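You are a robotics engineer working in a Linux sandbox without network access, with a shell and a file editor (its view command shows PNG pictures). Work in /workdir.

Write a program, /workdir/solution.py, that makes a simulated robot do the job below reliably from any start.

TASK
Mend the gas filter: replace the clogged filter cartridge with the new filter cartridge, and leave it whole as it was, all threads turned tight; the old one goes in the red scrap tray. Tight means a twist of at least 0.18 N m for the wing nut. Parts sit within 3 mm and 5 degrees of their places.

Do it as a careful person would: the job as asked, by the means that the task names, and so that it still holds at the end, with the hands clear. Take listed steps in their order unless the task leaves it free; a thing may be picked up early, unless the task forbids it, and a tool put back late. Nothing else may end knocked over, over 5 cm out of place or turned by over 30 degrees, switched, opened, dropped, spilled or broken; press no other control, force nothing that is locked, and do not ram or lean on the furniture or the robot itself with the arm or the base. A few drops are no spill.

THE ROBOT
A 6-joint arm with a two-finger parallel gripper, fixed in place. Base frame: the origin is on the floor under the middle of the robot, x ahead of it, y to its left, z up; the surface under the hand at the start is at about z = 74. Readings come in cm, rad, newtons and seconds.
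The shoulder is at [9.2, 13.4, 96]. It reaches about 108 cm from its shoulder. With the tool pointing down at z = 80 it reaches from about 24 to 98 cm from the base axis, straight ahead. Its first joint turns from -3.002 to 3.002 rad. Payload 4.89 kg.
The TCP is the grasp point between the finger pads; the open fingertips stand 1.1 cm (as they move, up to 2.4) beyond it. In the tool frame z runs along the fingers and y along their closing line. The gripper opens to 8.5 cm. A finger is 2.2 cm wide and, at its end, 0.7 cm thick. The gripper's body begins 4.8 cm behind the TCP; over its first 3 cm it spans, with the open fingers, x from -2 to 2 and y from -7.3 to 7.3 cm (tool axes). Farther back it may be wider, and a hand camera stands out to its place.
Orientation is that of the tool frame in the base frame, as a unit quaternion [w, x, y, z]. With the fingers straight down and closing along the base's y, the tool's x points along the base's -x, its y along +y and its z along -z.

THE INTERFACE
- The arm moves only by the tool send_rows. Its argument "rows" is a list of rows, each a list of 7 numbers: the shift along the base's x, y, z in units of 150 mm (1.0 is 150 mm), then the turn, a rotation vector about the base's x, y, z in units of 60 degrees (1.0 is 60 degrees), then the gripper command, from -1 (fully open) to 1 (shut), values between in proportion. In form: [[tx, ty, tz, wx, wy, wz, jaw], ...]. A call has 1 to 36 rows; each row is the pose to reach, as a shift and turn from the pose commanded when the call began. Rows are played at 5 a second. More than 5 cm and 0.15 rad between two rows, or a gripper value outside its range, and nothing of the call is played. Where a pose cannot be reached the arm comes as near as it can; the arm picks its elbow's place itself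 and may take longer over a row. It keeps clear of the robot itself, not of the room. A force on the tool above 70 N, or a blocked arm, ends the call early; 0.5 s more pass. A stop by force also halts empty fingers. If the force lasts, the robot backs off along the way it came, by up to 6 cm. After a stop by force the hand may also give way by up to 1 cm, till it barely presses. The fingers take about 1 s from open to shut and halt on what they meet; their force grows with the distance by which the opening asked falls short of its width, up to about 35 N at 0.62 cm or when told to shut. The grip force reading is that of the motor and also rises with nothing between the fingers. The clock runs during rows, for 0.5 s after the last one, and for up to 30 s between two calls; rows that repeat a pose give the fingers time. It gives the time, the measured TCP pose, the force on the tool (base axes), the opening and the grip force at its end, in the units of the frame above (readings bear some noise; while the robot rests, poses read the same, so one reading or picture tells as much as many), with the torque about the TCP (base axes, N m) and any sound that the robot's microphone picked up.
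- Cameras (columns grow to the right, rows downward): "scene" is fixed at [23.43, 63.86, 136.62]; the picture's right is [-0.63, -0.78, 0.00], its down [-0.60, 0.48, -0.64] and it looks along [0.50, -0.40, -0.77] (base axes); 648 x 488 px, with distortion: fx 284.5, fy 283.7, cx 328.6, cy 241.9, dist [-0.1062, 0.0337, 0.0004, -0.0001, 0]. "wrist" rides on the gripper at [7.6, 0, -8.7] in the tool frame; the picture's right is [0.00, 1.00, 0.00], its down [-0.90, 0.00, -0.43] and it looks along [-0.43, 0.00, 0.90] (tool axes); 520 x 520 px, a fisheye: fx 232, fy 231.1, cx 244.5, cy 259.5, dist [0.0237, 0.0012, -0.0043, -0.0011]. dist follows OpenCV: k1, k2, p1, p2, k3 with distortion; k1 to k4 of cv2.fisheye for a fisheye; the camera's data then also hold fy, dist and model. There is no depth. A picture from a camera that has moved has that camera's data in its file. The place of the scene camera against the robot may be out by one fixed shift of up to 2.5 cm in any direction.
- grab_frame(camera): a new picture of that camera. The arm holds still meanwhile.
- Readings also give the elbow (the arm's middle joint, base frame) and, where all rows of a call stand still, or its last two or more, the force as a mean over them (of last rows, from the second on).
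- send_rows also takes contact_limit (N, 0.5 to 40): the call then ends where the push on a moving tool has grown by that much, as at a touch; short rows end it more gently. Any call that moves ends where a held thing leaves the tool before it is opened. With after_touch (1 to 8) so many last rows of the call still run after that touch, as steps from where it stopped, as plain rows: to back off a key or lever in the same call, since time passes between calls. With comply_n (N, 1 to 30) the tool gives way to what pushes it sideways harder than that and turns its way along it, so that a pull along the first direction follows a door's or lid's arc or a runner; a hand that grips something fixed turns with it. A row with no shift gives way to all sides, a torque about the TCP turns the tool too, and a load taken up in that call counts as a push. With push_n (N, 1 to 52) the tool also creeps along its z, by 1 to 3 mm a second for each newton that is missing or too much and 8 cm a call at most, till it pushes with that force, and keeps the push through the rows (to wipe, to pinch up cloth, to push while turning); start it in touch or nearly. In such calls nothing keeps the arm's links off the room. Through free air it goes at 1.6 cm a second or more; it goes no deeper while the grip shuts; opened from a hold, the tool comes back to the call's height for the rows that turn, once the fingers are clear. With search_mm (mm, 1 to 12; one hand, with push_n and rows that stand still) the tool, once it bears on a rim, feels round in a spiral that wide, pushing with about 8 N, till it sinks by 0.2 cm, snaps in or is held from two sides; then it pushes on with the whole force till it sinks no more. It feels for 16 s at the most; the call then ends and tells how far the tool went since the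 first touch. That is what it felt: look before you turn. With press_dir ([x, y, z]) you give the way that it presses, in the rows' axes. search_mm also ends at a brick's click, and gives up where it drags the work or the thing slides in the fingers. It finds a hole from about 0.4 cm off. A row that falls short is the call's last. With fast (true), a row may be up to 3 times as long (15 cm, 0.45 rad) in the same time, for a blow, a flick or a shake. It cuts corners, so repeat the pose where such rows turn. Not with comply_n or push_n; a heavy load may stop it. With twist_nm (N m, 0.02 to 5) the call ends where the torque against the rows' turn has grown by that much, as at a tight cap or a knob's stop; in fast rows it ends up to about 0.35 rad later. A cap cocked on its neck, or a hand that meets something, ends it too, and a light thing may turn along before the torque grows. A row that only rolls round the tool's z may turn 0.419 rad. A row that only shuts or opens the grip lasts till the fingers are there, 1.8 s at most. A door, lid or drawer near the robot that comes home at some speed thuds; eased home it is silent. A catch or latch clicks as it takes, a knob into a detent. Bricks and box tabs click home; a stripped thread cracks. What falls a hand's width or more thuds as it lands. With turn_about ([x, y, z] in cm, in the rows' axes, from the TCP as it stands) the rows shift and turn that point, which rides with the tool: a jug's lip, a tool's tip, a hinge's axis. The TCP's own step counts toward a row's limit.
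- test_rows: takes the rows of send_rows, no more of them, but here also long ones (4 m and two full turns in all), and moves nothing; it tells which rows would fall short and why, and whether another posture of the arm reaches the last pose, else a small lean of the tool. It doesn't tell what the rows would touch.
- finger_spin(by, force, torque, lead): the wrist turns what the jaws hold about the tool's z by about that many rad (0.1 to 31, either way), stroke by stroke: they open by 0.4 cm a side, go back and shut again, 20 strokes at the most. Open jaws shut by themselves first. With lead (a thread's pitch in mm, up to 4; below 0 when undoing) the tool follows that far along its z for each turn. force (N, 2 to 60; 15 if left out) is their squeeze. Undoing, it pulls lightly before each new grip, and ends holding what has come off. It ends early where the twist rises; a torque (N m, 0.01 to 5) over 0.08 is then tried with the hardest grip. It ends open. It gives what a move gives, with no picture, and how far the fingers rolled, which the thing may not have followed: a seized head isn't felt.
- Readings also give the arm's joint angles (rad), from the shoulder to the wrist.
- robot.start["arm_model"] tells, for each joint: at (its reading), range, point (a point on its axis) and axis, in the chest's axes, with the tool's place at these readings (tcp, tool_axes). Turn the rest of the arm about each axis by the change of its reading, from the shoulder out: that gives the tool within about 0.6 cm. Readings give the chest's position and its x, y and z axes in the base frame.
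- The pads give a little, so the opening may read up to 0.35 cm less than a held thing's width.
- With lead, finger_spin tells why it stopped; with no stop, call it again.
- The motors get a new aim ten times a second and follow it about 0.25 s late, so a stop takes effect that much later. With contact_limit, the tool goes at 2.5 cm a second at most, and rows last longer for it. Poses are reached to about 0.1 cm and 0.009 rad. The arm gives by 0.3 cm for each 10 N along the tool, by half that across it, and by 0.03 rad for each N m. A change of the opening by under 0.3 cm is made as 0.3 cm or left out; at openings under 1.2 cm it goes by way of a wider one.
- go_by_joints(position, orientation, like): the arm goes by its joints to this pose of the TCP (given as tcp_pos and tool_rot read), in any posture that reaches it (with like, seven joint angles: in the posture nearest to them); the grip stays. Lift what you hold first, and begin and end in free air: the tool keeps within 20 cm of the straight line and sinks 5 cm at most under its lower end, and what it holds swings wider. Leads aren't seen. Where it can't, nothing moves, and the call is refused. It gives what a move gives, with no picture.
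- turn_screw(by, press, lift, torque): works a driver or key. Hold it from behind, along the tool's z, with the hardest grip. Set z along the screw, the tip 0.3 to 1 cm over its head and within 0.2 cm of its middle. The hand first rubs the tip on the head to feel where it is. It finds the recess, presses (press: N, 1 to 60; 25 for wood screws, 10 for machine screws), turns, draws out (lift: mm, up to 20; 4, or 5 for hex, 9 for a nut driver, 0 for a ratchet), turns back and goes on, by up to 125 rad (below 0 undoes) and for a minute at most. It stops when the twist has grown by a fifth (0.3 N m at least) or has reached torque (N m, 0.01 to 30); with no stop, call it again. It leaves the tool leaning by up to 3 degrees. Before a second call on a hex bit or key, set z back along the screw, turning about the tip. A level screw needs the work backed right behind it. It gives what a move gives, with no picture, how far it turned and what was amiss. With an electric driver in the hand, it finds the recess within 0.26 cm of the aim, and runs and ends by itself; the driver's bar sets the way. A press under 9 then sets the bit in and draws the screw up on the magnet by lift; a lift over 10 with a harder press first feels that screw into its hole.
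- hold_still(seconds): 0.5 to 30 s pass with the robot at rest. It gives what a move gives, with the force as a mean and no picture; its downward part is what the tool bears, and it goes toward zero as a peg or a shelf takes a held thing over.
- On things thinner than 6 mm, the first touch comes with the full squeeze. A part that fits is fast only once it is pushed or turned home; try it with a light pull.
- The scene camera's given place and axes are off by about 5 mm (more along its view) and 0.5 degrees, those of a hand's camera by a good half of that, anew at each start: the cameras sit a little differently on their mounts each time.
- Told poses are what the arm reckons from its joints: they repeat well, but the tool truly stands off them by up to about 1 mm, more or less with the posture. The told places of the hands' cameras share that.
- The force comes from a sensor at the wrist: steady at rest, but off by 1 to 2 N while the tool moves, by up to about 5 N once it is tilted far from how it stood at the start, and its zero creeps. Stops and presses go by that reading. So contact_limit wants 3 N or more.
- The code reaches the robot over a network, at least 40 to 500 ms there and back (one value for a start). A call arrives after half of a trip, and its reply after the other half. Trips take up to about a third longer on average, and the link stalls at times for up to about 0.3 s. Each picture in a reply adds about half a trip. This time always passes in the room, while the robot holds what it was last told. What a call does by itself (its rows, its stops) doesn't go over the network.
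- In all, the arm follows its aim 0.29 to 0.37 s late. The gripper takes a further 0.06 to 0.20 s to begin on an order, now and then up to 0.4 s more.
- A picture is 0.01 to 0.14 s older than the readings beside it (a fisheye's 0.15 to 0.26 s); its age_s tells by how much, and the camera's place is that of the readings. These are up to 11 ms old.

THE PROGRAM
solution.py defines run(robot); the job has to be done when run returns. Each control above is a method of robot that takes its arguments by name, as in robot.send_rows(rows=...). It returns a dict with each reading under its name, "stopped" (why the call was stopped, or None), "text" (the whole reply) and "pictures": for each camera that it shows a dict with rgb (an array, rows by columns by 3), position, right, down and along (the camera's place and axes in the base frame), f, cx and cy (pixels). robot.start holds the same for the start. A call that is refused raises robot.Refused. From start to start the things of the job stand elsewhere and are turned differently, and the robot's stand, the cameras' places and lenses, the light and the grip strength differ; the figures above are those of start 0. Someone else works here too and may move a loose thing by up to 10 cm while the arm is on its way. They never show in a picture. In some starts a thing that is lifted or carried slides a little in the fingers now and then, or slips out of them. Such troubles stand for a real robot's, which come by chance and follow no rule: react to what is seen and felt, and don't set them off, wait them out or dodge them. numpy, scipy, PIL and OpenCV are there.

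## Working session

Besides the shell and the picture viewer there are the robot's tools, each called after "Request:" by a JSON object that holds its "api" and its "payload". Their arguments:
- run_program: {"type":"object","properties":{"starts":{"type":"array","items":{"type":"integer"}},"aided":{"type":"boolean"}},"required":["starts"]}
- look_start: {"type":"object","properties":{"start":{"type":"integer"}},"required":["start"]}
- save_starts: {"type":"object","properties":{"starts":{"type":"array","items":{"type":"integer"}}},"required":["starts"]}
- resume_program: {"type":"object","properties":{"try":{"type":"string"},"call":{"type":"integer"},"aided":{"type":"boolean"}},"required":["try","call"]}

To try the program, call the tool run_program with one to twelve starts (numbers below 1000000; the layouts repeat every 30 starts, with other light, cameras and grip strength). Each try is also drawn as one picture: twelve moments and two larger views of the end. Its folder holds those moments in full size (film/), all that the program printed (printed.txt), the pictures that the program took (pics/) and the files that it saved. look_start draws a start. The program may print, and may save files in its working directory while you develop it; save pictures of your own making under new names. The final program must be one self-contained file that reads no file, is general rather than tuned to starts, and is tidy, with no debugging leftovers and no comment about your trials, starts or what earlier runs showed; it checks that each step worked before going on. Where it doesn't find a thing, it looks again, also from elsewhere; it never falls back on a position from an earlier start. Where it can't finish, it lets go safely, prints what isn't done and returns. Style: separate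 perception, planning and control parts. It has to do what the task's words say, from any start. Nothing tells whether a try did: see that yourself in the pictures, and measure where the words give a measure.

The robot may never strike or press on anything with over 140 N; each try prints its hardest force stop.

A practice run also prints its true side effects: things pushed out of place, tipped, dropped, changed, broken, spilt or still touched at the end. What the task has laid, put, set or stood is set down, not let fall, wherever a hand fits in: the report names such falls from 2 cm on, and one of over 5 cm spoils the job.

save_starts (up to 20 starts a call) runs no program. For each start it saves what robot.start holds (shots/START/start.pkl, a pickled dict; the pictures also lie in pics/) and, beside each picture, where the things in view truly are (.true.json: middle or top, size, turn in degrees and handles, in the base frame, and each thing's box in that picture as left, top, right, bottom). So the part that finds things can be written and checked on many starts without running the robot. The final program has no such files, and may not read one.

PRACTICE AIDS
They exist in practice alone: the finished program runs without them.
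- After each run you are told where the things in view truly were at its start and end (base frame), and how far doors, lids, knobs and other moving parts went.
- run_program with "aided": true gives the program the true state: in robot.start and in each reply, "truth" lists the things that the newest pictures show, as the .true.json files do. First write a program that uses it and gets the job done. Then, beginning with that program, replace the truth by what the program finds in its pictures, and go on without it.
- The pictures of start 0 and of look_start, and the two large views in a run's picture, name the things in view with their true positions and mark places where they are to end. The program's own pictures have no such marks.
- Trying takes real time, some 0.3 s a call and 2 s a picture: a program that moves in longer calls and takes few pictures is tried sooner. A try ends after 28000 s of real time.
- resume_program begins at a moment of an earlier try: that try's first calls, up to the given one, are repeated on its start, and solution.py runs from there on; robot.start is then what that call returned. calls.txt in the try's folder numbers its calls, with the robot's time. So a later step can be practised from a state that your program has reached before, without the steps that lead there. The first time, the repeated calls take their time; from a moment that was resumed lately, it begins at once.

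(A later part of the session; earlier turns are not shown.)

View /tmp/a.png

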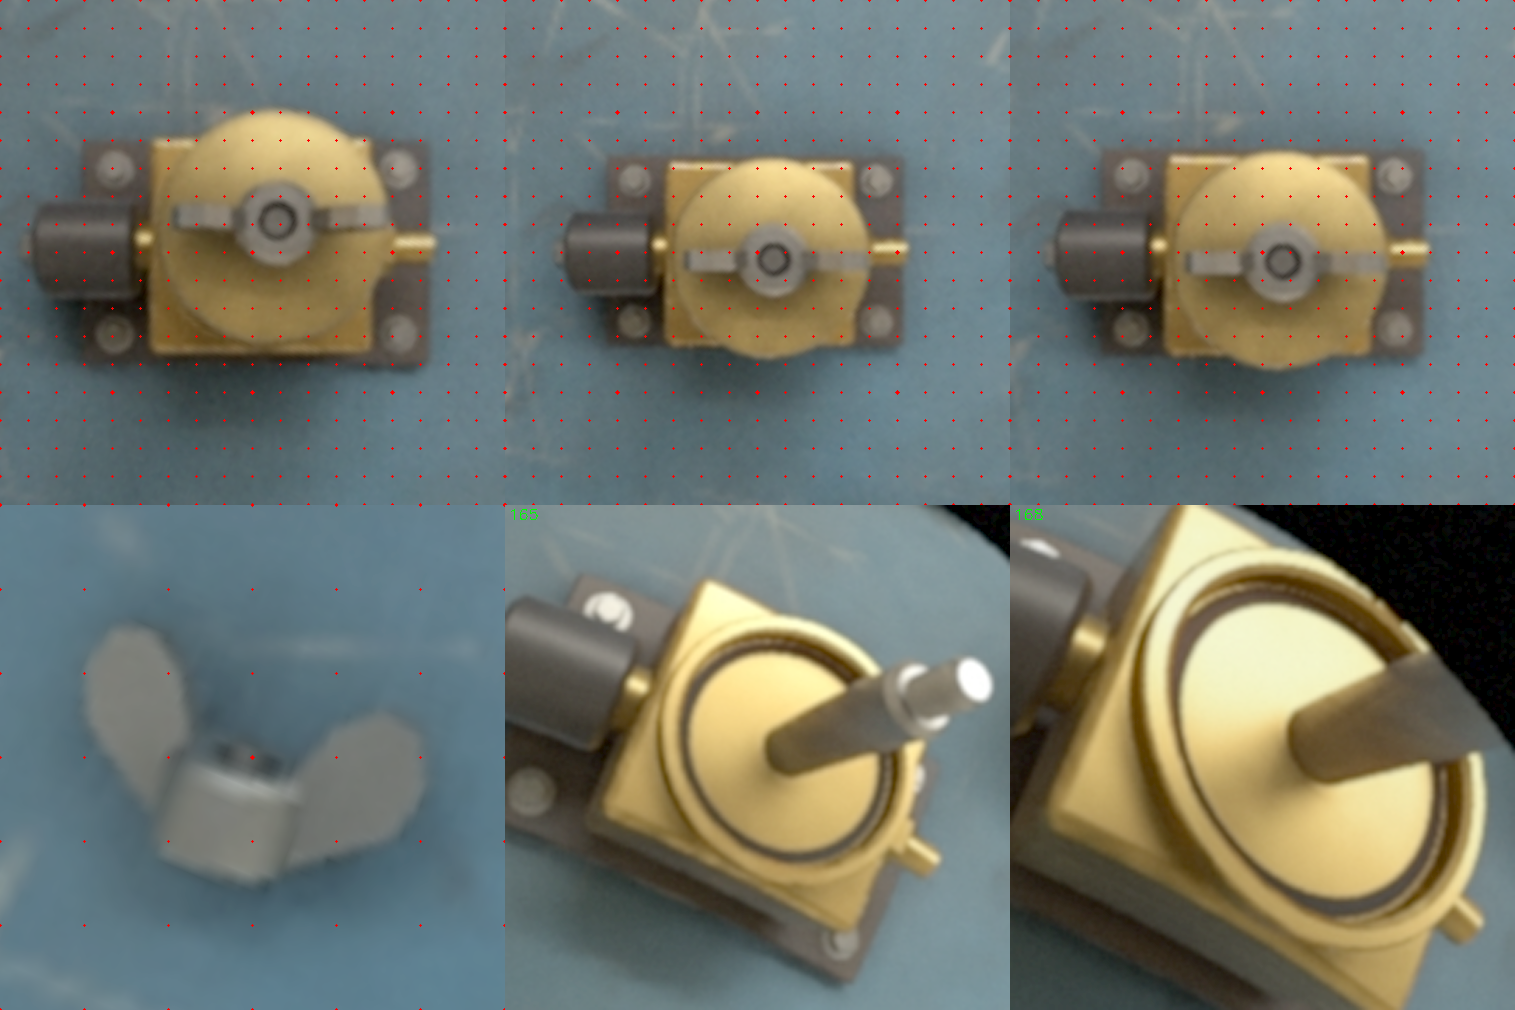

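```bash
cd /workdir && ls && cat build.sh && wc -l src/*.py dev/*.py && cat src/p0_head.py
```

```text
build.sh
dev
dump.py
mont.py
pics
runs
shots
solution.py
src
start0
#!/bin/bash
# build.sh [dev]: assemble solution.py
cd /workdir; python - "$@" <<'P'
import glob,sys
t='\n\n\n'.join(open(f).read().strip('\n') for f in sorted(glob.glob('src/p*.py')))+'\n'
for a in sys.argv[1:]: t+=open('dev/'+a+'.py').read()
open('solution.py','w').write(t); compile(t,'s','exec'); print(len(t.split('\n')),'lines')
P
   163 src/p0_head.py
   396 src/p1_perc.py
   236 src/p2_plan.py
   113 src/p3_ctrl.py
   456 src/p4_job.py
    55 dev/ba.py
    62 dev/base.py
    23 dev/e1.py
    23 dev/e2.py
    22 dev/e3.py
    29 dev/e4.py
    33 dev/e5.py
     6 dev/e6.py
    26 dev/e7.py
    17 dev/e8.py
    23 dev/e9.py
    22 dev/ev.py
    47 dev/geo.py
    19 dev/lay.py
    57 dev/lib.py
    72 dev/logger.py
     4 dev/nocomp.py
    26 dev/t1.py
    14 dev/t2.py
    11 dev/t3.py
     7 dev/t4.py
    17 dev/t5.py
     8 dev/t6.py
    17 dev/t7.py
     8 dev/t8.py
    16 dev/t9.py
    12 dev/view.py
  2040 total
"""Replace the clogged cartridge of the gas filter with the new one.

The filter is a stack on a centre post: cartridge, swarf catcher ring, bowl, wing nut.
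The stack is taken down, the old cartridge is set in the scrap tray, and the stack is
built up again round the new one.

Units are cm, rad, N and N m, in the base frame unless said otherwise.
"""
from dataclasses import dataclass, replace

import cv2
import numpy as np
from scipy.optimize import least_squares
from scipy.spatial.transform import Rotation

# ======================================================================================
# The things of the job
# ======================================================================================

UP = np.array([0.0, 0.0, 1.0])
BENCH, GREY, BRASS, RED = range(4)      # colour classes

BENCH_Z = 74.0
STUD_TOP = 11.2                         # heights are above the bench
BODY_RADIUS, BODY_HEIGHT = 7.5, 4.8     # valve body with its plate and coil
TRAY_SIZE, TRAY_FLOOR = (14.0, 11.0, 3.0), 0.4
LEAFLET_SIZE = (42.0, 19.3, 26.5)
THREAD_PITCH = 0.125
WING_SPAN, WING_HEIGHT = 4.4, 2.2
FLAT_ANGLE = np.pi / 8                  # between the nut's wings and a flat of its hub


@dataclass(frozen=True)
class Part:
    """A round part; heights are above its own underside."""
    name: str
    radius: float
    height: float
    bore: float         # radius of the hole in its top
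    seat: float         # height of its underside above the bench, when in the filter
    width: float        # between the finger pads
    tips: float         # height of the fingertips when it is gripped
    top: tuple          # colour classes of its top and of its flank
    flank: tuple
    arcs: tuple         # edges that show well: (radius, height, "near" or "far" half)


NUT = Part("wing nut", 0.9, 1.1, 0.42, 10.32, 1.66, 0.2, (GREY, BRASS), (),
           ((0.81, 1.14, "far"), (0.87, 0.02, "near"), (0.37, 1.21, "far"), (0.37, 1.16, "near")))
BOWL = Part("filter bowl", 2.7, 5.9, 0.47, 4.42, 5.4, 2.6, (BRASS,), (GREY, BRASS),
            ((2.65, 5.72, "far"), (2.63, 5.82, "near"), (2.72, 0.07, "near"),
             (0.39, 5.96, "near"), (0.4, 5.68, "far")))
RING = Part("swarf catcher ring", 1.5, 1.0, 0.75, 8.8, 3.0, 0.15, (GREY,), (GREY,),
            ((1.45, 1.03, "far"), (1.5, 0.12, "near"), (0.69, 0.95, "near"), (0.68, 0.93, "far")))
NEW_CARTRIDGE = Part("new filter cartridge", 1.9, 4.4, 0.75, 4.4, 3.75, 1.5, (GREY,), (BRASS,),
                     ((1.86, 4.45, "far"), (1.89, 4.24, "near"), (1.88, 0.07, "near"),
                      (0.71, 4.43, "near"), (0.68, 4.2, "far")))
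OLD_CARTRIDGE = replace(NEW_CARTRIDGE, name="clogged filter cartridge", flank=(GREY, BRASS))


@dataclass(frozen=True)
class Placement:
    """Where a part is: the middle of its underside, its axis and the line of a nut's wings."""
    foot: np.ndarray
    axis: np.ndarray
    wings: float = 0.0


@dataclass(frozen=True)
class Pose:
    """A pose of the tool: it faces along yaw, camera behind, fingers tipped forward by lean."""
    pos: np.ndarray
    yaw: float
    lean: float = 0.0

    @property
    def axes(self):
        turn = Rotation.from_euler("ZY", [self.yaw, -self.lean]).as_matrix()
        return turn * [-1.0, 1.0, -1.0]

    def at_height(self, z):
        return replace(self, pos=point(self.pos, z))

    def shifted(self, shift):
        return replace(self, pos=self.pos + shift)

    def towards(self, other, share):
        return Pose(self.pos + share * (other.pos - self.pos),
                    self.yaw + share * (other.yaw - self.yaw),
                    self.lean + share * (other.lean - self.lean))

    def steps_to(self, other, step, turn_step):
        """Evenly spaced poses up to other, at most step and turn_step apart."""
        turn = np.hypot(other.yaw - self.yaw, other.lean - self.lean)
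        count = int(np.ceil(max(np.linalg.norm(other.pos - self.pos) / step, turn / turn_step, 1e-3)))
        return [self.towards(other, k / count) for k in range(1, count + 1)]


@dataclass(frozen=True)
class Hold:
    """How a part sits between the finger pads."""
    part: Part
    foot: np.ndarray    # middle of its underside, in the tool frame
    lean: float         # lean of the tool at which the part is upright
    wings: float = 0.0  # line of a nut's wings against the tool's yaw

    @classmethod
    def between(cls, part, place, pose):
        """The hold that a tool at pose has on a part that stands upright at place."""
        return cls(part, (place.foot - pose.pos) @ pose.axes, pose.lean, wrap(place.wings - pose.yaw, np.pi))

    def placement(self, pose):
        axis = -replace(pose, lean=pose.lean - self.lean).axes[:, 2]
        return Placement(pose.pos + pose.axes @ self.foot, axis, pose.yaw + self.wings)

    def pose_for(self, foot, yaw):
        """The tool's pose that has the part upright at foot."""
        pose = Pose(foot, yaw, self.lean)
        return pose.shifted(-pose.axes @ self.foot)

    def slid(self, slide):
        """The hold after a slide along the tool's x and z, and a tilt about the closing line."""
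        def pivot(lean):
            return (self.part.height + self.part.tips) / 2 * Pose(UP, 0.0, lean).axes[2]

        lean = self.lean + slide[2]
        return replace(self, foot=self.foot + [slide[0], 0.0, slide[1]] + pivot(self.lean) - pivot(lean), lean=lean)


class JobError(Exception):
    """The job cannot go on."""


class PartLost(Exception):
    """The part is not, or no longer, properly in the fingers."""


def point(xy, z):
    return np.array([xy[0], xy[1], z], float)


def heading(angle):
    """Level unit vectors at these angles."""
    return np.stack([np.cos(angle), np.sin(angle), np.zeros_like(angle, float)], -1)


def unit(vectors):
    return vectors / np.maximum(np.linalg.norm(vectors, axis=-1, keepdims=True), 1e-9)


def level_distance(a, b):
    return np.linalg.norm(np.asarray(a)[..., :2] - np.asarray(b)[..., :2], axis=-1)


def wrap(angle, period=2 * np.pi):
    return (angle + period / 2) % period - period / 2


def fingertip_reach(opening):
    """How far the fingertips stand beyond the TCP; they swing on parallel links."""
    return np.sqrt(5.715 ** 2 - (opening / 2 - 0.45) ** 2) - 3.3
```

```bash
cd /workdir && cat src/p1_perc.py
```

```text
# ======================================================================================
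# Perception
# ======================================================================================

def step_up(x, width):
    return 0.5 + 0.5 * np.tanh(x / width)


def sample(image, pixels):
    """Bilinear samples of an image; zero outside it."""
    flat = pixels.reshape(-1, 2).astype(np.float32)
    count = len(flat)
    padded = np.pad(flat, ((0, -count % 256), (0, 0))).reshape(-1, 256, 2)
    values = cv2.remap(image, padded, None, cv2.INTER_LINEAR)
    return values.reshape((-1,) + image.shape[2:])[:count].reshape(pixels.shape[:-1] + image.shape[2:])


def classify_colours(rgb):
    """Soft colour classes of each pixel, judged against the blue of the bench."""
    logs = np.log(cv2.GaussianBlur(rgb, (0, 0), 0.8) + 0.06 * np.median(rgb) + 1.0)
    warmth = logs[..., 0] - logs[..., 2]
    redness = logs[..., 0] - logs[..., 1]
    blue = warmth < min(-0.15, np.percentile(warmth, 3) + 0.35)
    blue |= warmth <= np.percentile(warmth, 1)
    warmth -= np.median(warmth[blue])
    redness -= np.median(redness[blue])
    bench = step_up(0.27 - warmth, 0.08)
    red = step_up(redness - 0.75 - 0.12 * np.maximum(warmth, 1.0), 0.1)
    brass = step_up(warmth - 0.95, 0.15) * (1 - red)
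    grey = np.maximum(1 - bench - red - brass, 0)
    return np.dstack([bench, grey, brass, red]).astype(np.float32)


class View:
    """One picture and the geometry of its camera."""

    def __init__(self, picture, tool=None, opening=None):
        """tool is (position, axes) for the camera that rides on the gripper."""
        self.picture, self.tool, self.opening = picture, tool, opening
        self.eye = np.array(picture["position"])
        self.axes = np.array([picture["right"], picture["down"], picture["along"]]).T
        rgb = picture["rgb"].astype(np.float32)
        self.colours = classify_colours(rgb)
        level = np.median(rgb[rgb.max(2) > 8])
        self.shades = np.sqrt(cv2.GaussianBlur(rgb, (0, 0), 0.8) / level)

    def correct(self, mount_error):
        """Apply a shift of the camera on its mount, given in its own axes."""
        self.eye = self.picture["position"] + self.axes @ mount_error

    def project(self, points):
        pic = self.picture
        x, y, z = np.moveaxis((points - self.eye) @ self.axes, -1, 0)
        k = np.pad(np.asarray(pic.get("dist", ()), float), (0, 5))
        if pic.get("model") == "fisheye":
            r = np.maximum(np.hypot(x, y), 1e-9)
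            t = np.arctan2(r, z)
            scale = t * np.polyval([k[3], k[2], k[1], k[0], 1.0], t * t) / r
            u, v = x * scale, y * scale
        else:
            x, y = x / np.maximum(z, 1e-3), y / np.maximum(z, 1e-3)
            r2 = x * x + y * y
            scale = np.polyval([k[4], k[1], k[0], 1.0], np.minimum(r2, 4.0))
            u = x * scale + 2 * k[2] * x * y + k[3] * (r2 + 2 * x * x)
            v = y * scale + 2 * k[3] * x * y + k[2] * (r2 + 2 * y * y)
        return np.stack([pic["cx"] + pic["f"] * u, pic["cy"] + pic.get("fy", pic["f"]) * v], -1) - 0.5

    def sees(self, points):
        """Which points lie in the picture and are not behind the gripper."""
        pixels = self.project(points)
        size = np.array(self.colours.shape[1::-1])
        seen = ((pixels > 2) & (pixels < size - 3)).all(-1)
        seen &= unit(points - self.eye) @ self.axes[:, 2] > 0.5
        if self.tool is None:
            return seen
        position, axes = self.tool
        eye, ray = (self.eye - position) @ axes, (points - self.eye) @ axes
        for x in (1.2, 0.0, -1.2):
            share = (x - eye[0]) / np.minimum(ray[..., 0], -1e-6)
            y, z = np.abs(eye[1] + share * ray[..., 1]), eye[2] + share * ray[..., 2]
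            finger = (z < fingertip_reach(self.opening) + 0.3) & (y > self.opening / 2 - 0.1)
            seen &= ~((share < 1) & (finger | (z < -3.0)))
        return seen

    def colours_at(self, points):
        """Colour classes at these points; all zero where they are not seen."""
        return sample(self.colours, self.project(points)) * self.sees(points)[..., None]


# ---- Coarse search by colour ---------------------------------------------------------

def grid_round(middle, reach, step):
    """A square grid of points at the height of middle, indexed [x, y]."""
    ticks = np.arange(-reach, reach + step / 2, step)
    x, y = np.meshgrid(ticks, ticks, indexing="ij")
    return np.stack([x, y, np.zeros_like(x)], -1) + middle


def agreement(views, pattern, classes, places=1):
    """For each place, how well the points pattern(view) show these colour classes."""
    shown, seen, total = np.zeros(places), np.zeros(places), np.zeros(places)
    for view in views:
        points, counted = pattern(view)
        colours = view.colours_at(points) * counted[..., None]
        shown += colours[..., list(classes)].sum((1, 2))
        seen += colours.sum((1, 2))
        total = np.maximum(total, counted.sum(1))
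    return (shown + 0.25) / (np.maximum(seen, 0.7 * total) + 0.5)


def facing(feet, axis, eye):
    """Unit vectors across the axis, towards the eye and sideways, and the eye's distance."""
    towards = eye - feet
    towards = towards - (towards @ axis)[..., None] * axis
    near = unit(towards + [1e-4, 2e-4, 3e-4])
    return near, np.cross(axis, near), np.linalg.norm(towards, axis=-1)


def rim_pattern(feet, axis, rims, outside=None):
    """A pattern of points on rims (radius, height, first angle, last angle, count).

    Angles count from the side of the eye. With outside, a part, the points count only
    where that part does not cover them.
    """
    radius, height, angle = np.concatenate(
        [np.stack([np.full(n, r), np.full(n, h), np.linspace(a, b, n)]) for r, h, a, b, n in rims], 1)

    def pattern(view):
        near, side, _ = facing(feet, axis, view.eye)
        points = (feet[:, None] + height[:, None] * axis
                  + (radius * np.cos(angle))[:, None] * near[:, None]
                  + (radius * np.sin(angle))[:, None] * side[:, None])
        counted = np.ones(points.shape[:2], bool)
        if outside is not None:
            rays = unit(points - view.eye)
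            climb = rays @ axis
            climb = np.where(np.abs(climb) < 1e-3, 1e-3, climb)
            for level in np.linspace(0, outside.height, 5):
                crossing = points + rays * ((level - height) / climb)[..., None]
                off_axis = np.linalg.norm(crossing - feet[:, None] - level * axis, axis=-1)
                counted &= off_axis > outside.radius + 0.25
        return points, counted
    return pattern


def wing_pattern(feet, angles):
    """A pattern of points on the upper edges of the wings of upright nuts."""
    spans = np.array([-2.0, -1.7, -1.4, -1.1, 1.1, 1.4, 1.7, 2.0])
    heights = np.minimum(np.abs(spans) + 0.2, WING_HEIGHT - 0.1)
    points = feet[:, None] + spans[:, None] * heading(angles)[:, None] + heights[:, None] * UP
    return lambda view: (points, np.ones(points.shape[:2], bool))


def standing_score(views, part, feet, ground=BENCH):
    """How much the pictures look like the part standing upright at each of the feet."""
    r, h, bore, count = part.radius, part.height, part.bore, len(feet)
    whole = (-3.0, 3.0)
    face = [(bore + share * (r - bore), h, *whole, 12) for share in (0.35, 0.7)]
    around = [(r + 0.55, level, *whole, 16) for level in (0, h / 2, h)]
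    score = agreement(views, rim_pattern(feet, UP, face), part.top, count)
    score *= agreement(views, rim_pattern(feet, UP, around, part), (ground,), count) ** 2
    if part.flank:
        flank = [(0.8 * r, share * h, -0.9, 0.9, 5) for share in (0.15, 0.35, 0.55)]
        slant = np.mean([level_distance(view.eye, feet) > 3 * r for view in views], 0)
        solid = part.top + part.flank
        score *= (slant * agreement(views, rim_pattern(feet, UP, flank), part.flank, count) ** 0.5
                  + (1 - slant) * agreement(views, rim_pattern(feet, UP, flank), set(solid), count))
    return score


def filter_score(views, feet):
    """How much the pictures look like the closed filter standing at each of the feet."""
    whole, top, count = (-3.0, 3.0), BOWL.seat + BOWL.height, len(feet)
    brass = [(2.1, top, *whole, 14), (2.2, 8.0, -1.2, 1.2, 6), (2.2, 6.0, -1.2, 1.2, 6)]
    beside = [(4.2, top, 1.6, 4.7, 10), (9.0, 0.0, -2.4, 2.4, 14)]
    return (agreement(views, rim_pattern(feet, UP, brass), (BRASS,), count)
            * agreement(views, rim_pattern(feet, UP, [(0.6, top + 1, *whole, 8)]), (GREY,), count) ** 0.3
            * agreement(views, rim_pattern(feet, UP, [(3.8, 0.5, *whole, 14)]), (GREY, BRASS), count)
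            * agreement(views, rim_pattern(feet, UP, beside), (BENCH,), count) ** 0.5)


def best_place(views, score, middle, reach, step, probe, allowed=None):
    """The best scoring place near middle and its score; only places with something at probe count."""
    feet = grid_round(middle, reach, step).reshape(-1, 3)
    colours = np.array([view.colours_at(feet + probe) for view in views])
    likely = colours[..., BENCH].sum(0) < 0.6 * colours.sum((0, 2))
    if allowed is not None:
        likely &= allowed(feet)
    feet = feet[likely]
    if not len(feet):
        return middle, 0.0
    scores = np.concatenate([score(views, chunk) for chunk in np.array_split(feet, len(feet) // 2000 + 1)])
    return feet[scores.argmax()], float(scores.max())


def colour_map(views, middle, reach, step):
    """A grid, and on it the colour classes that each view shows there."""
    grid = grid_round(middle, reach, step)
    return grid, np.array([view.colours_at(grid) for view in views])


def match_shape(grid, layers, angles):
    """Best place and turn of a flat shape: layers are (map, mask(along, across)) pairs."""
    step = grid[1, 0, 0] - grid[0, 0, 0]
    offsets = grid_round(np.zeros(3), step * np.ceil(27 / step), step)
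    best = (0.0, grid[0, 0], 0.0)
    for angle in angles:
        along, across = offsets @ heading(angle), offsets @ heading(angle + np.pi / 2)
        score = 1.0
        for layer, mask in layers:
            kernel = mask(along, across).astype(np.float32)
            score = score * cv2.filter2D(layer.astype(np.float32), -1, kernel / kernel.sum(),
                                         borderType=cv2.BORDER_CONSTANT)
        peak = np.unravel_index(score.argmax(), score.shape)
        if score[peak] > best[0]:
            best = (float(score[peak]), grid[peak], angle)
    return best


def find_tray(view, middle, reach, step):
    """The tray's (middle, turn), or None."""
    grid, (colours,) = colour_map([view], middle + 0.7 * TRAY_SIZE[2] * UP, reach, step)

    def beyond(along, across):
        return np.maximum(np.abs(along) - TRAY_SIZE[0] / 2, np.abs(across) - TRAY_SIZE[1] / 2)

    score, place, angle = match_shape(
        grid, [(colours[..., RED], lambda a, b: beyond(a, b) < 0),
               (1 - colours[..., RED], lambda a, b: (beyond(a, b) > 0) & (beyond(a, b) < 2)),
               (0.5 + 0.5 * colours[..., BENCH], lambda a, b: (beyond(a, b) > 2) & (beyond(a, b) < 5))],
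        np.radians(np.arange(0, 180, 6)))
    return (point(place, middle[2]), angle) if score > 0.25 else None


def find_leaflet(views, middle):
    """The middle of the leaflet's front foot and the direction behind it, or None."""
    grid, colours = colour_map(views, middle, 65, 1.0)
    bench = colours[..., BENCH].max(0)
    covered = (1 - bench) * (colours.sum(3).max(0) > 0.5)
    half = LEAFLET_SIZE[0] / 2
    score, place, angle = match_shape(
        grid, [(covered, lambda t, s: (t > 0) & (t < 4) & (np.abs(s) < half)),
               (bench, lambda t, s: (t < 0) & (t > -3) & (np.abs(s) < half)),
               (1 - covered, lambda t, s: (np.abs(t - 1) < 2) & (np.abs(s - half - 2.5) < 2)),
               (1 - covered, lambda t, s: (np.abs(t - 1) < 2) & (np.abs(s + half + 2.5) < 2))],
        np.radians(np.arange(0, 360, 3)))
    return (place, angle) if score > 0.4 else None


def bare_bench(views, middle):
    """A grid round middle, and how far bare bench is seen to extend round each point of it."""
    step = 0.5
    grid, colours = colour_map(views, middle, 35, step)
    bare = (colours[..., BENCH].max(0) > 0.5).astype(np.uint8)
    bare = np.pad(cv2.medianBlur(bare, 3), 1)
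    return grid, step * cv2.distanceTransform(bare, cv2.DIST_L2, 5)[1:-1, 1:-1]


def wing_angle(views, foot, ground):
    """The line of the wings of a nut that stands at foot, and how plainly they show."""
    angles = np.radians(np.arange(0, 180, 2.0))
    feet = np.tile(foot, (len(angles), 1))
    others = [c for c in (BENCH, GREY, BRASS) if c != ground] if ground == BENCH else [GREY]
    score = agreement(views, wing_pattern(feet, angles), others, len(angles))
    score = sum(np.roll(score, k) for k in range(-3, 4)) / 7
    return float(angles[score.argmax()]), float(score.max() - np.median(score))


# ---- Fine fit to edges ---------------------------------------------------------------

def outline(part, place, eye):
    """Points on the edges of the part, the edges' directions there, and which face the eye."""
    near, side, distance = facing(place.foot, place.axis, eye)
    points, tangents, visible = [], [], []
    for radius, height, half in part.arcs:
        count = int(np.clip(12 * radius, 9, 26))
        angle = np.linspace(-1.45, 1.45, count) + (np.pi if half == "far" else 0)
        cos, sin = np.cos(angle)[:, None], np.sin(angle)[:, None]
        points.append(place.foot + height * place.axis + radius * (cos * near + sin * side))
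        tangents.append(cos * side - sin * near)
        visible.append((height > part.height / 2) | (cos[:, 0] * distance > 1.3 * radius))
    return np.concatenate(points), np.concatenate(tangents), np.concatenate(visible)


def edge_normals(view, points, tangents):
    pixels = view.project(points)
    along = unit(view.project(points + 0.02 * tangents) - pixels)
    return pixels, along[..., ::-1] * [1.0, -1.0]


def edge_strength(view, pixels, normals):
    """How sharply the colour changes across these pixels: 0 to 1."""
    along = normals[..., ::-1] * [1.0, -1.0]
    change = sum(sample(view.shades, pixels + k * along + normals)
                 - sample(view.shades, pixels + k * along - normals) for k in (-1.2, 0.0, 1.2))
    size = np.linalg.norm(change, axis=-1) / 3
    return size / (size + 0.08)


def edge_score(view, part, place, shifts):
    """How well the part's outline lies on edges of the picture, for each shift of it."""
    points, tangents, visible = outline(part, place, view.eye)
    points = points[visible] + shifts[:, None]
    seen = view.sees(points)
    strength = edge_strength(view, *edge_normals(view, points, tangents[visible]))
    return (strength * seen).sum(1) / np.maximum(seen.sum(1), 0.6 * visible.sum())


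def nearest_edges(view, part, place, reach):
    """For each outline point: the edge found within reach pixels, its normal and its weight."""
    points, tangents, visible = outline(part, place, view.eye)
    pixels, normals = edge_normals(view, points, tangents)
    offsets = np.arange(-reach, reach + 0.01, 0.25)
    strength = edge_strength(view, pixels[:, None] + offsets[:, None] * normals[:, None], normals[:, None])
    peaks = np.pad((strength[:, 1:-1] >= strength[:, :-2]) & (strength[:, 1:-1] > strength[:, 2:]),
                   ((0, 0), (1, 1)))
    merit = strength * peaks * np.exp(-0.5 * (offsets / reach) ** 2)
    weights = merit.max(1) * visible * view.sees(points)
    return pixels + offsets[merit.argmax(1)][:, None] * normals, normals, weights


def fit_edges(view, part, place_of, spreads):
    """Values, each about its spread or less, that lay the outline at place_of(values) on edges.

    Also gives the share of the outline that then lies on edges.
    """
    values = np.zeros(len(spreads))
    for reach in (3.0, 2.0, 2.0):
        found, normals, weights = nearest_edges(view, part, place_of(values), reach)

        def misses(trial):
            return ((view.project(outline(part, place_of(trial), view.eye)[0]) - found) * normals).sum(1)

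        def residuals(trial):
            miss = misses(trial)
            return np.concatenate([2.0 * weights * miss / (1 + (miss / 0.6) ** 2) ** 0.35, trial / spreads])

        values = least_squares(residuals, values, x_scale=spreads, max_nfev=15).x
    on_edge = (np.abs(misses(values)) < 0.8) & (weights > 0.2)
    return values, float(on_edge.sum() / max((weights > 0).sum(), 0.4 * len(weights)))


def refine_standing(view, part, foot, reach, depth=0.0):
    """The exact foot of a part that stands within reach of foot, and the quality of the fit.

    Its distance from the camera may be out by up to depth.
    """
    ray = unit(foot + part.height * UP - view.eye)
    level = grid_round(np.zeros(3), reach, min(0.08, reach / 8)).reshape(-1, 3)
    shifts = np.concatenate([level + farther * ray for farther in np.arange(-depth, depth + 0.01, 0.3)])
    foot = foot + shifts[edge_score(view, part, Placement(foot, UP), shifts).argmax()]
    spreads = np.array([0.5, 0.5, 0.02 + depth])
    shift, quality = fit_edges(view, part, lambda shift: Placement(foot + shift, UP), spreads)
    return foot + shift, quality


def measure_slide(view, pose, hold):
    """How far the part has slid from hold (see Hold.slid), and the quality of the fit."""
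    x, z = np.meshgrid(np.arange(-1.0, 1.01, 0.08), np.arange(-1.2, 2.01, 0.1))
    slides = np.stack([x.ravel(), z.ravel()], 1)
    shifts = slides @ pose.axes[:, [0, 2]].T
    tilts = np.arange(-0.3, 0.31, 0.1)
    scores = np.array([edge_score(view, hold.part, hold.slid([0, 0, tilt]).placement(pose), shifts)
                       for tilt in tilts])
    scores -= 0.03 * np.linalg.norm(slides, axis=1) + 0.15 * np.abs(tilts)[:, None]
    tilt, slide = np.unravel_index(scores.argmax(), scores.shape)
    rough = np.append(slides[slide], tilts[tilt])
    fine, quality = fit_edges(view, hold.part, lambda v: hold.slid(rough + v).placement(pose),
                              np.array([0.3, 0.3, 0.08]))
    return rough + fine, quality


def calibrate(views, foot):
    """The wrist camera's mount error and the bowl's foot, from views all round the closed filter.

    Also gives the number of views that agree with them.
    """
    lid = replace(BOWL, arcs=BOWL.arcs[:2])
    error = np.zeros(3)
    for reach, depth in ((1.2, 0.9), (0.4, 0.3)):
        for view in views:
            view.correct(error)
        fits = [refine_standing(view, lid, foot, reach, depth) for view in views]
        good = np.array([quality > 0.65 for _, quality in fits])

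        def misses(values):
            return np.array([seen + view.axes @ (values[:3] - error) - point(values[3:], foot[2])
                             for view, (seen, _) in zip(views, fits)]) * good[:, None]

        values = least_squares(lambda values: np.append(misses(values), 0.05 * values[:3]),
                               np.append(error, foot[:2]), loss="soft_l1", f_scale=0.06).x
        agreeing = int((good & (np.linalg.norm(misses(values), axis=1) < 0.25)).sum())
        error, foot = values[:3], point(values[3:], foot[2])
    for view in views:
        view.correct(error)
    return error, foot, agreeing
```

```bash
cd /workdir && cat src/p2_plan.py src/p3_ctrl.py
```

```text
# ======================================================================================
# Planning
# ======================================================================================

FULL_OPENING = 8.5
OVERLOOK_Z = BENCH_Z + 33.0     # the hand clears everything on the bench at this height
HOVER_HEIGHT = 7.3              # whatever moves sideways stays this far above the bench
MAX_STRETCH = 0.985
ROLL_LIMIT = 2.95


class ArmShape:
    """The arm's geometry, as far as reach and clearance need it."""

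    def __init__(self, start):
        model, chest = start["arm_model"], np.array(start["chest axes"])
        points = start["chest position"] + np.array(model["point"] + [model["tcp"]]) @ chest
        axes = np.array(model["axis"]) @ chest

        def gap(joint, other):
            return np.linalg.norm(np.cross(points[other] - points[joint], axes[joint]))

        self.base = point(points[0], points[1, 2])
        self.side = (points[6] - points[0]) @ axes[1]
        self.links = gap(1, 3) + gap(3, 4)
        self.wrist_link = abs((points[6] - points[5]) @ axes[5])
        self.tool_length = gap(5, 7)

    def bearing(self, place):
        return float(np.arctan2(place[1] - self.base[1], place[0] - self.base[0]))

    def posture(self, pose):
        """How far the arm is stretched (1 is straight), its last joint, and its wrist's joints."""
        along = pose.axes[:, 2]
        wrist = pose.pos - self.tool_length * along
        swing = self.bearing(wrist) - np.arcsin(min(1.0, self.side / level_distance(wrist, self.base)))
        across = heading(swing + np.pi / 2)
        knuckle = wrist - self.wrist_link * unit(np.cross(along, across))
        forearm_end = knuckle - self.side * across
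        stretch = np.linalg.norm(forearm_end - self.base) / self.links
        return stretch, swing - pose.yaw, np.array([wrist, knuckle, forearm_end])

    def reaches(self, pose):
        stretch, roll, _ = self.posture(pose)
        return 0.25 < stretch < MAX_STRETCH and abs(roll) < ROLL_LIMIT + 0.01 - 0.3 * abs(pose.lean)

    def room_to_turn(self, pose, way):
        """How far the tool can still turn this way (1 or -1) about the vertical."""
        return ROLL_LIMIT + way * self.posture(pose)[1]

    def hull(self, pose, opening):
        """Middles and radii of balls that cover the fingers, gripper, camera and wrist."""
        half, tip = opening / 2, fingertip_reach(opening)
        pair = [(0, half + 0.5, tip - 1.1, 1.2), (0, half + 1.5, tip - 3.6, 1.7), (0, 5.2, -6.3, 2.4)]
        balls = np.array(pair + [(x, -y, z, r) for x, y, z, r in pair]
                         + [(0, 0, -9, 4.2), (0, 0, -14, 4.5), (0, 0, -19, 5.0), (8.3, 0, -10, 3.2)])
        middles = np.concatenate([pose.pos + balls[:, :3] @ pose.axes.T, self.posture(pose)[2]])
        return middles, np.append(balls[:, 3], [6.0, 6.0, 6.5])


def outside(*gaps):
    """Distance from a solid, given the distances from its bounds that are square to each other."""
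    gaps = np.stack(gaps)
    return np.linalg.norm(np.maximum(gaps, 0), axis=0) + np.minimum(gaps.max(0), 0)


class Scene:
    """What is known of the things on the bench, and the plans that follow from it."""

    def __init__(self, shape):
        self.shape = shape
        self.filter = None      # the foot of the filter's axis
        self.tray = None        # (middle, turn)
        self.leaflet = None     # (middle of its front foot, direction behind it)
        self.bare = None        # (grid, extent of bare bench round each point)
        self.stack = [OLD_CARTRIDGE, RING, BOWL, NUT]
        self.loose = {}         # part: placement on the bench or in the tray

    def seat(self, part):
        return self.filter + part.seat * UP

    # ---- Clearance -------------------------------------------------------------------

    def distance(self, points, ignore=()):
        """From each point to the nearest thing; ignore may hold parts, "filter" and "tray"."""
        height = points[..., 2] - BENCH_Z
        gaps = [np.full(height.shape, 99.0)]
        if self.filter is not None and "filter" not in ignore:
            top = NUT.seat + WING_HEIGHT if NUT in self.stack else STUD_TOP
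            off_axis = level_distance(points, self.filter)
            gaps += [outside(off_axis - BODY_RADIUS, height - BODY_HEIGHT),
                     outside(off_axis - BOWL.radius, height - top)]
        if self.tray is not None and "tray" not in ignore:
            middle, angle = self.tray
            gaps.append(outside(np.abs((points - middle) @ heading(angle)) - TRAY_SIZE[0] / 2,
                                np.abs((points - middle) @ heading(angle + np.pi / 2)) - TRAY_SIZE[1] / 2,
                                height - TRAY_SIZE[2]))
        if self.leaflet is not None:
            (foot, behind), (width, depth, tall) = self.leaflet, LEAFLET_SIZE
            off_ridge = np.abs((points - foot) @ heading(behind) - depth / 2)
            face = ((off_ridge - depth / 2) * tall + height * depth / 2) / np.hypot(tall, depth / 2)
            ends = np.abs((points - foot) @ heading(behind + np.pi / 2)) - width / 2
            gaps.append(outside(np.maximum(face, height - tall) - 1.0, ends - 2.0))
        for part, place in self.loose.items():
            if part not in ignore:
                radius, top = (WING_SPAN / 2, WING_HEIGHT) if part is NUT else (part.radius, part.height)
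                gaps.append(outside(level_distance(points, place.foot) - radius,
                                    points[..., 2] - place.foot[2] - top))
        return np.min(gaps, 0)

    def clearance(self, poses, opening, hold=None, ignore=()):
        """The least gap round the hand and what it holds at these poses; -inf if out of reach."""
        if not all(self.shape.reaches(pose) for pose in poses):
            return -np.inf
        middles, radii = map(np.array, zip(*(self.shape.hull(pose, opening) for pose in poses)))
        gap = min((self.distance(middles, ignore) - radii).min(),
                  (middles[..., 2] - radii - BENCH_Z)[radii > 2].min())
        if hold is not None:
            rim = hold.part.radius * heading(np.linspace(0, 2 * np.pi, 8, endpoint=False))
            feet = np.array([hold.placement(pose).foot for pose in poses])
            gap = min(gap, self.distance(feet[:, None] + rim, ignore).min())
        return float(gap)

    # ---- Routes ----------------------------------------------------------------------

    def route(self, start, goal, opening, hold=None):
        """Corners of a clear way from start to goal: straight, or up, over and down."""
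        def way_gap(corners):
            return self.clearance([pose for a, b in zip(corners, corners[1:])
                                   for pose in a.steps_to(b, 2.0, 0.2)], opening, hold)

        wanted = min(2.0, *(self.clearance([end], opening, hold) - 0.3 for end in (start, goal)))
        wanted = max(wanted, 0.3)
        ways = [[start, goal]]
        for z in np.arange(max(start.pos[2], goal.pos[2]), OVERLOOK_Z + 4, 3.0):
            first, last = start.at_height(z), goal.at_height(z)
            middle = first.towards(last, 0.5)
            for inward in (0, 10, 20):
                bend = middle.shifted(-inward * heading(self.shape.bearing(middle.pos)))
                ways.append([start, first, bend, last, goal])
        gaps = []
        for way in ways:
            gaps.append(way_gap(way))
            if gaps[-1] >= wanted:
                break
        if max(gaps) < -0.5:
            raise JobError("there is no clear way for the hand")
        return ways[int(np.argmax(gaps))][1:]

    def overlook(self, place, side=0.0, turn=0.0):
        """A pose high above place, or as near to it as the arm reaches."""
        bearing = self.shape.bearing(place)
        pose = Pose(point(place, OVERLOOK_Z) + side * heading(bearing + np.pi / 2), bearing + turn)
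        while self.shape.posture(pose)[0] > 0.93:
            pose = pose.shifted(-heading(bearing))
        return pose

    def filter_viewpoints(self, twist):
        """Clear poses that show the closed filter from all round and from above."""
        bearing, top = self.shape.bearing(self.filter), self.seat(NUT) + WING_HEIGHT * UP
        poses = []
        for yaw in bearing + twist + np.array([2.0, 0.0, -2.0]):
            poses += [Pose(top + 6.5 * UP + 6.0 * heading(yaw), yaw), Pose(top + 3.0 * UP, yaw)]
        return [pose for pose in poses if self.clearance([pose], FULL_OPENING) > 1.0]

    # ---- Grips -----------------------------------------------------------------------

    def choose_grip(self, part, place):
        """The best pose in which to grip a part that stands at place."""
        bearing = self.shape.bearing(place.foot)
        if part is NUT:
            yaws = place.wings - FLAT_ANGLE + np.pi * np.arange(-2, 3)
        else:
            yaws = bearing + np.radians(np.arange(-165, 151, 15))
        best = (np.inf, None)
        for lean in np.radians(sorted(range(-42, 43, 6) if part.tips > 1 else range(-18, 19, 6), key=abs)):
            for yaw in sorted(yaws, key=lambda yaw: abs(yaw - bearing)):
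                cost = 6.0 * abs(lean) + 0.5 * abs(yaw - bearing)
                if cost < best[0]:
                    pose = grip_pose(part, place.foot, yaw, lean)
                    rising = [pose.shifted(rise * UP) for rise in (0, 3, 6, 9, STUD_TOP + 2.5)]
                    gap = self.clearance(rising, approach_opening(part), ignore=(part,))
                    cost += 1.5 * max(0.0, 2.5 - gap) ** 1.5
                    if cost < best[0] and gap > -1.5:
                        best = (cost, pose)
        if best[1] is None:
            raise JobError(f"the {part.name} cannot be reached")
        return best[1]

    def carrying_yaw(self, hold, feet, near, ignore=()):
        """The yaw nearest to near at which the hand has room with the part at all these feet."""
        def cost(yaw):
            poses = [hold.pose_for(foot, yaw) for foot in feet]
            gap = self.clearance(poses, approach_opening(hold.part), ignore=ignore)
            return abs(yaw - near) + max(0.0, 3.0 - gap)

        yaw = min(near + np.radians(np.arange(-180, 181, 15)), key=cost)
        if not np.isfinite(cost(yaw)):
            raise JobError(f"the place for the {hold.part.name} cannot be reached")
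        return float(yaw)

    def nut_grip(self, foot, wings, way):
        """The pose on the flats of the nut's hub that leaves most room to turn it this way."""
        poses = [grip_pose(NUT, foot, wings + way * FLAT_ANGLE + k * np.pi) for k in range(-3, 4)]
        return max(filter(self.shape.reaches, poses), key=lambda pose: self.shape.room_to_turn(pose, way))

    def parking_spot(self, avoid=()):
        """A bare, roomy place near the filter and in easy reach."""
        grid, bare = self.bare
        room = np.minimum(bare, self.distance(grid + 0.5 * UP) - 1.0)
        for foot in avoid:
            room = np.minimum(room, level_distance(grid, foot) - 2.0)
        radius = level_distance(grid, self.shape.base)
        cost = (level_distance(grid, self.filter) + 6.0 * np.maximum(0, 7.0 - room)
                + 1.5 * np.maximum(0, radius - 76) + 1.5 * np.maximum(0, 40 - radius))
        if self.leaflet is not None:
            foot, behind = self.leaflet
            cost += np.maximum(0, (grid - foot) @ heading(behind) + 14)
        best = np.unravel_index(cost.argmin(), cost.shape)
        if room[best] < 3.5:
            raise JobError("there is no free place on the bench")
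        return grid[best]


def approach_opening(part):
    return min(FULL_OPENING, max(part.width + 2.6, WING_SPAN + 1.2))


def grip_pose(part, foot, yaw, lean=0.0):
    """The tool's pose that has its pads on a part standing at foot."""
    tips = (foot + (part.tips + 1.1 * abs(np.sin(lean))) * UP
            + (part.height - part.tips) / 2 * np.tan(lean) * heading(yaw))
    pose = Pose(tips, float(yaw), float(lean))
    return pose.shifted(-fingertip_reach(part.width) * pose.axes[:, 2])


# ======================================================================================
# Control
# ======================================================================================

ROW_SHIFT, ROW_TURN, ROWS_PER_CALL = 15.0, np.radians(60), 36
TOUCH = 4.0     # the push, in N, that counts as a contact


class Arm:
    """Moves the arm and fingers, and keeps track of the pose that was last commanded."""

    def __init__(self, robot):
        self.robot = robot
        self.reading = robot.start
        self.opening = FULL_OPENING
        self.resync()

    # ---- Readings --------------------------------------------------------------------

    @property
    def tool_axes(self):
        return Rotation.from_quat(np.roll(self.reading["tool_rot"], -1)).as_matrix()

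    @property
    def measured(self):
        axes, joints = self.tool_axes, self.reading["joint angles"]
        rough = joints[0] - joints[-1]
        yaw = rough + wrap(np.arctan2(-axes[0, 1], axes[1, 1]) - rough)
        return Pose(np.array(self.reading["tcp_pos"], float), float(yaw), float(np.arctan2(-axes[2, 0], -axes[2, 2])))

    @property
    def upward_force(self):
        return self.reading.get("mean force", self.reading["force"])[2]

    @property
    def twist(self):
        """Torque against tightening."""
        return self.reading["ft_torque"][2]

    def holds(self, part):
        return abs(self.reading["width"] - part.width) < 0.4 and self.reading["gripper_force"] > 6

    def resync(self):
        self.pose, self.axes = self.measured, self.tool_axes

    # ---- Moves; each gives why it was stopped, or None -------------------------------

    def send(self, shifts, turns, **options):
        jaw = float(np.clip(1 - 2 * self.opening / FULL_OPENING, -1, 1))
        rows = [[*map(float, shift / ROW_SHIFT), *map(float, turn / ROW_TURN), jaw]
                for shift, turn in zip(shifts, turns)]
        self.reading = self.robot.send_rows(rows=rows, **options)
        return self.reading["stopped"]

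    def play(self, poses, **options):
        while poses:
            count = next((k for k, pose in enumerate(poses) if k == ROWS_PER_CALL
                          or abs(pose.yaw - self.pose.yaw) > 2.9), len(poses))
            batch, poses = poses[:count], poses[count:]
            stopped = self.send([pose.pos - self.pose.pos for pose in batch],
                                [Rotation.from_matrix(pose.axes @ self.axes.T).as_rotvec() for pose in batch],
                                **options)
            if stopped:
                self.resync()
                return stopped
            self.pose, self.axes = batch[-1], batch[-1].axes
        return None

    def move(self, *corners, step=3.0, rest=0, **options):
        """Straight lines through the corners, step cm a row; then rest rows of standing still."""
        poses = [self.pose]
        for corner in corners:
            poses += poses[-1].steps_to(corner, step, 0.125)
        return self.play(poses[1:] + poses[-1:] * rest, **options)

    def lower_to(self, pose, step=0.25):
        """Creep to pose, or until something is touched."""
        return self.move(pose, step=step, contact_limit=TOUCH)

    def roll(self, angle, rise=0.0, step=0.4, **options):
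        """Turn about the vertical through the TCP."""
        count = int(np.ceil(max(abs(angle), 1e-3) / step))
        shares = np.arange(1, count + 1)[:, None] / count
        stopped = self.send(shares * rise * UP, shares * angle * UP, **options)
        if stopped:
            self.resync()
        else:
            self.pose = replace(self.pose.shifted(rise * UP), yaw=self.pose.yaw + angle)
            self.axes = Rotation.from_rotvec(angle * UP).as_matrix() @ self.axes
        return stopped

    def rest(self, rows=3):
        if self.send(np.zeros((rows, 3)), np.zeros((rows, 3))):
            self.resync()

    def set_opening(self, opening, rows=1):
        self.opening = opening
        self.rest(rows)

    def close_on(self, part):
        """Grip firmly; whether the part is then between the pads."""
        self.set_opening(part.width - 1.0, rows=3)
        return self.holds(part)

    def feel_for_hole(self, push):
        """Spiral on a rim until the held part sinks onto the post."""
        self.send(np.zeros((2, 3)), np.zeros((2, 3)), push_n=push, search_mm=5, press_dir=[0.0, 0.0, -1.0])
        self.resync()

    def picture(self, camera):
        return self.robot.grab_frame(camera=camera)["pictures"][camera]
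```

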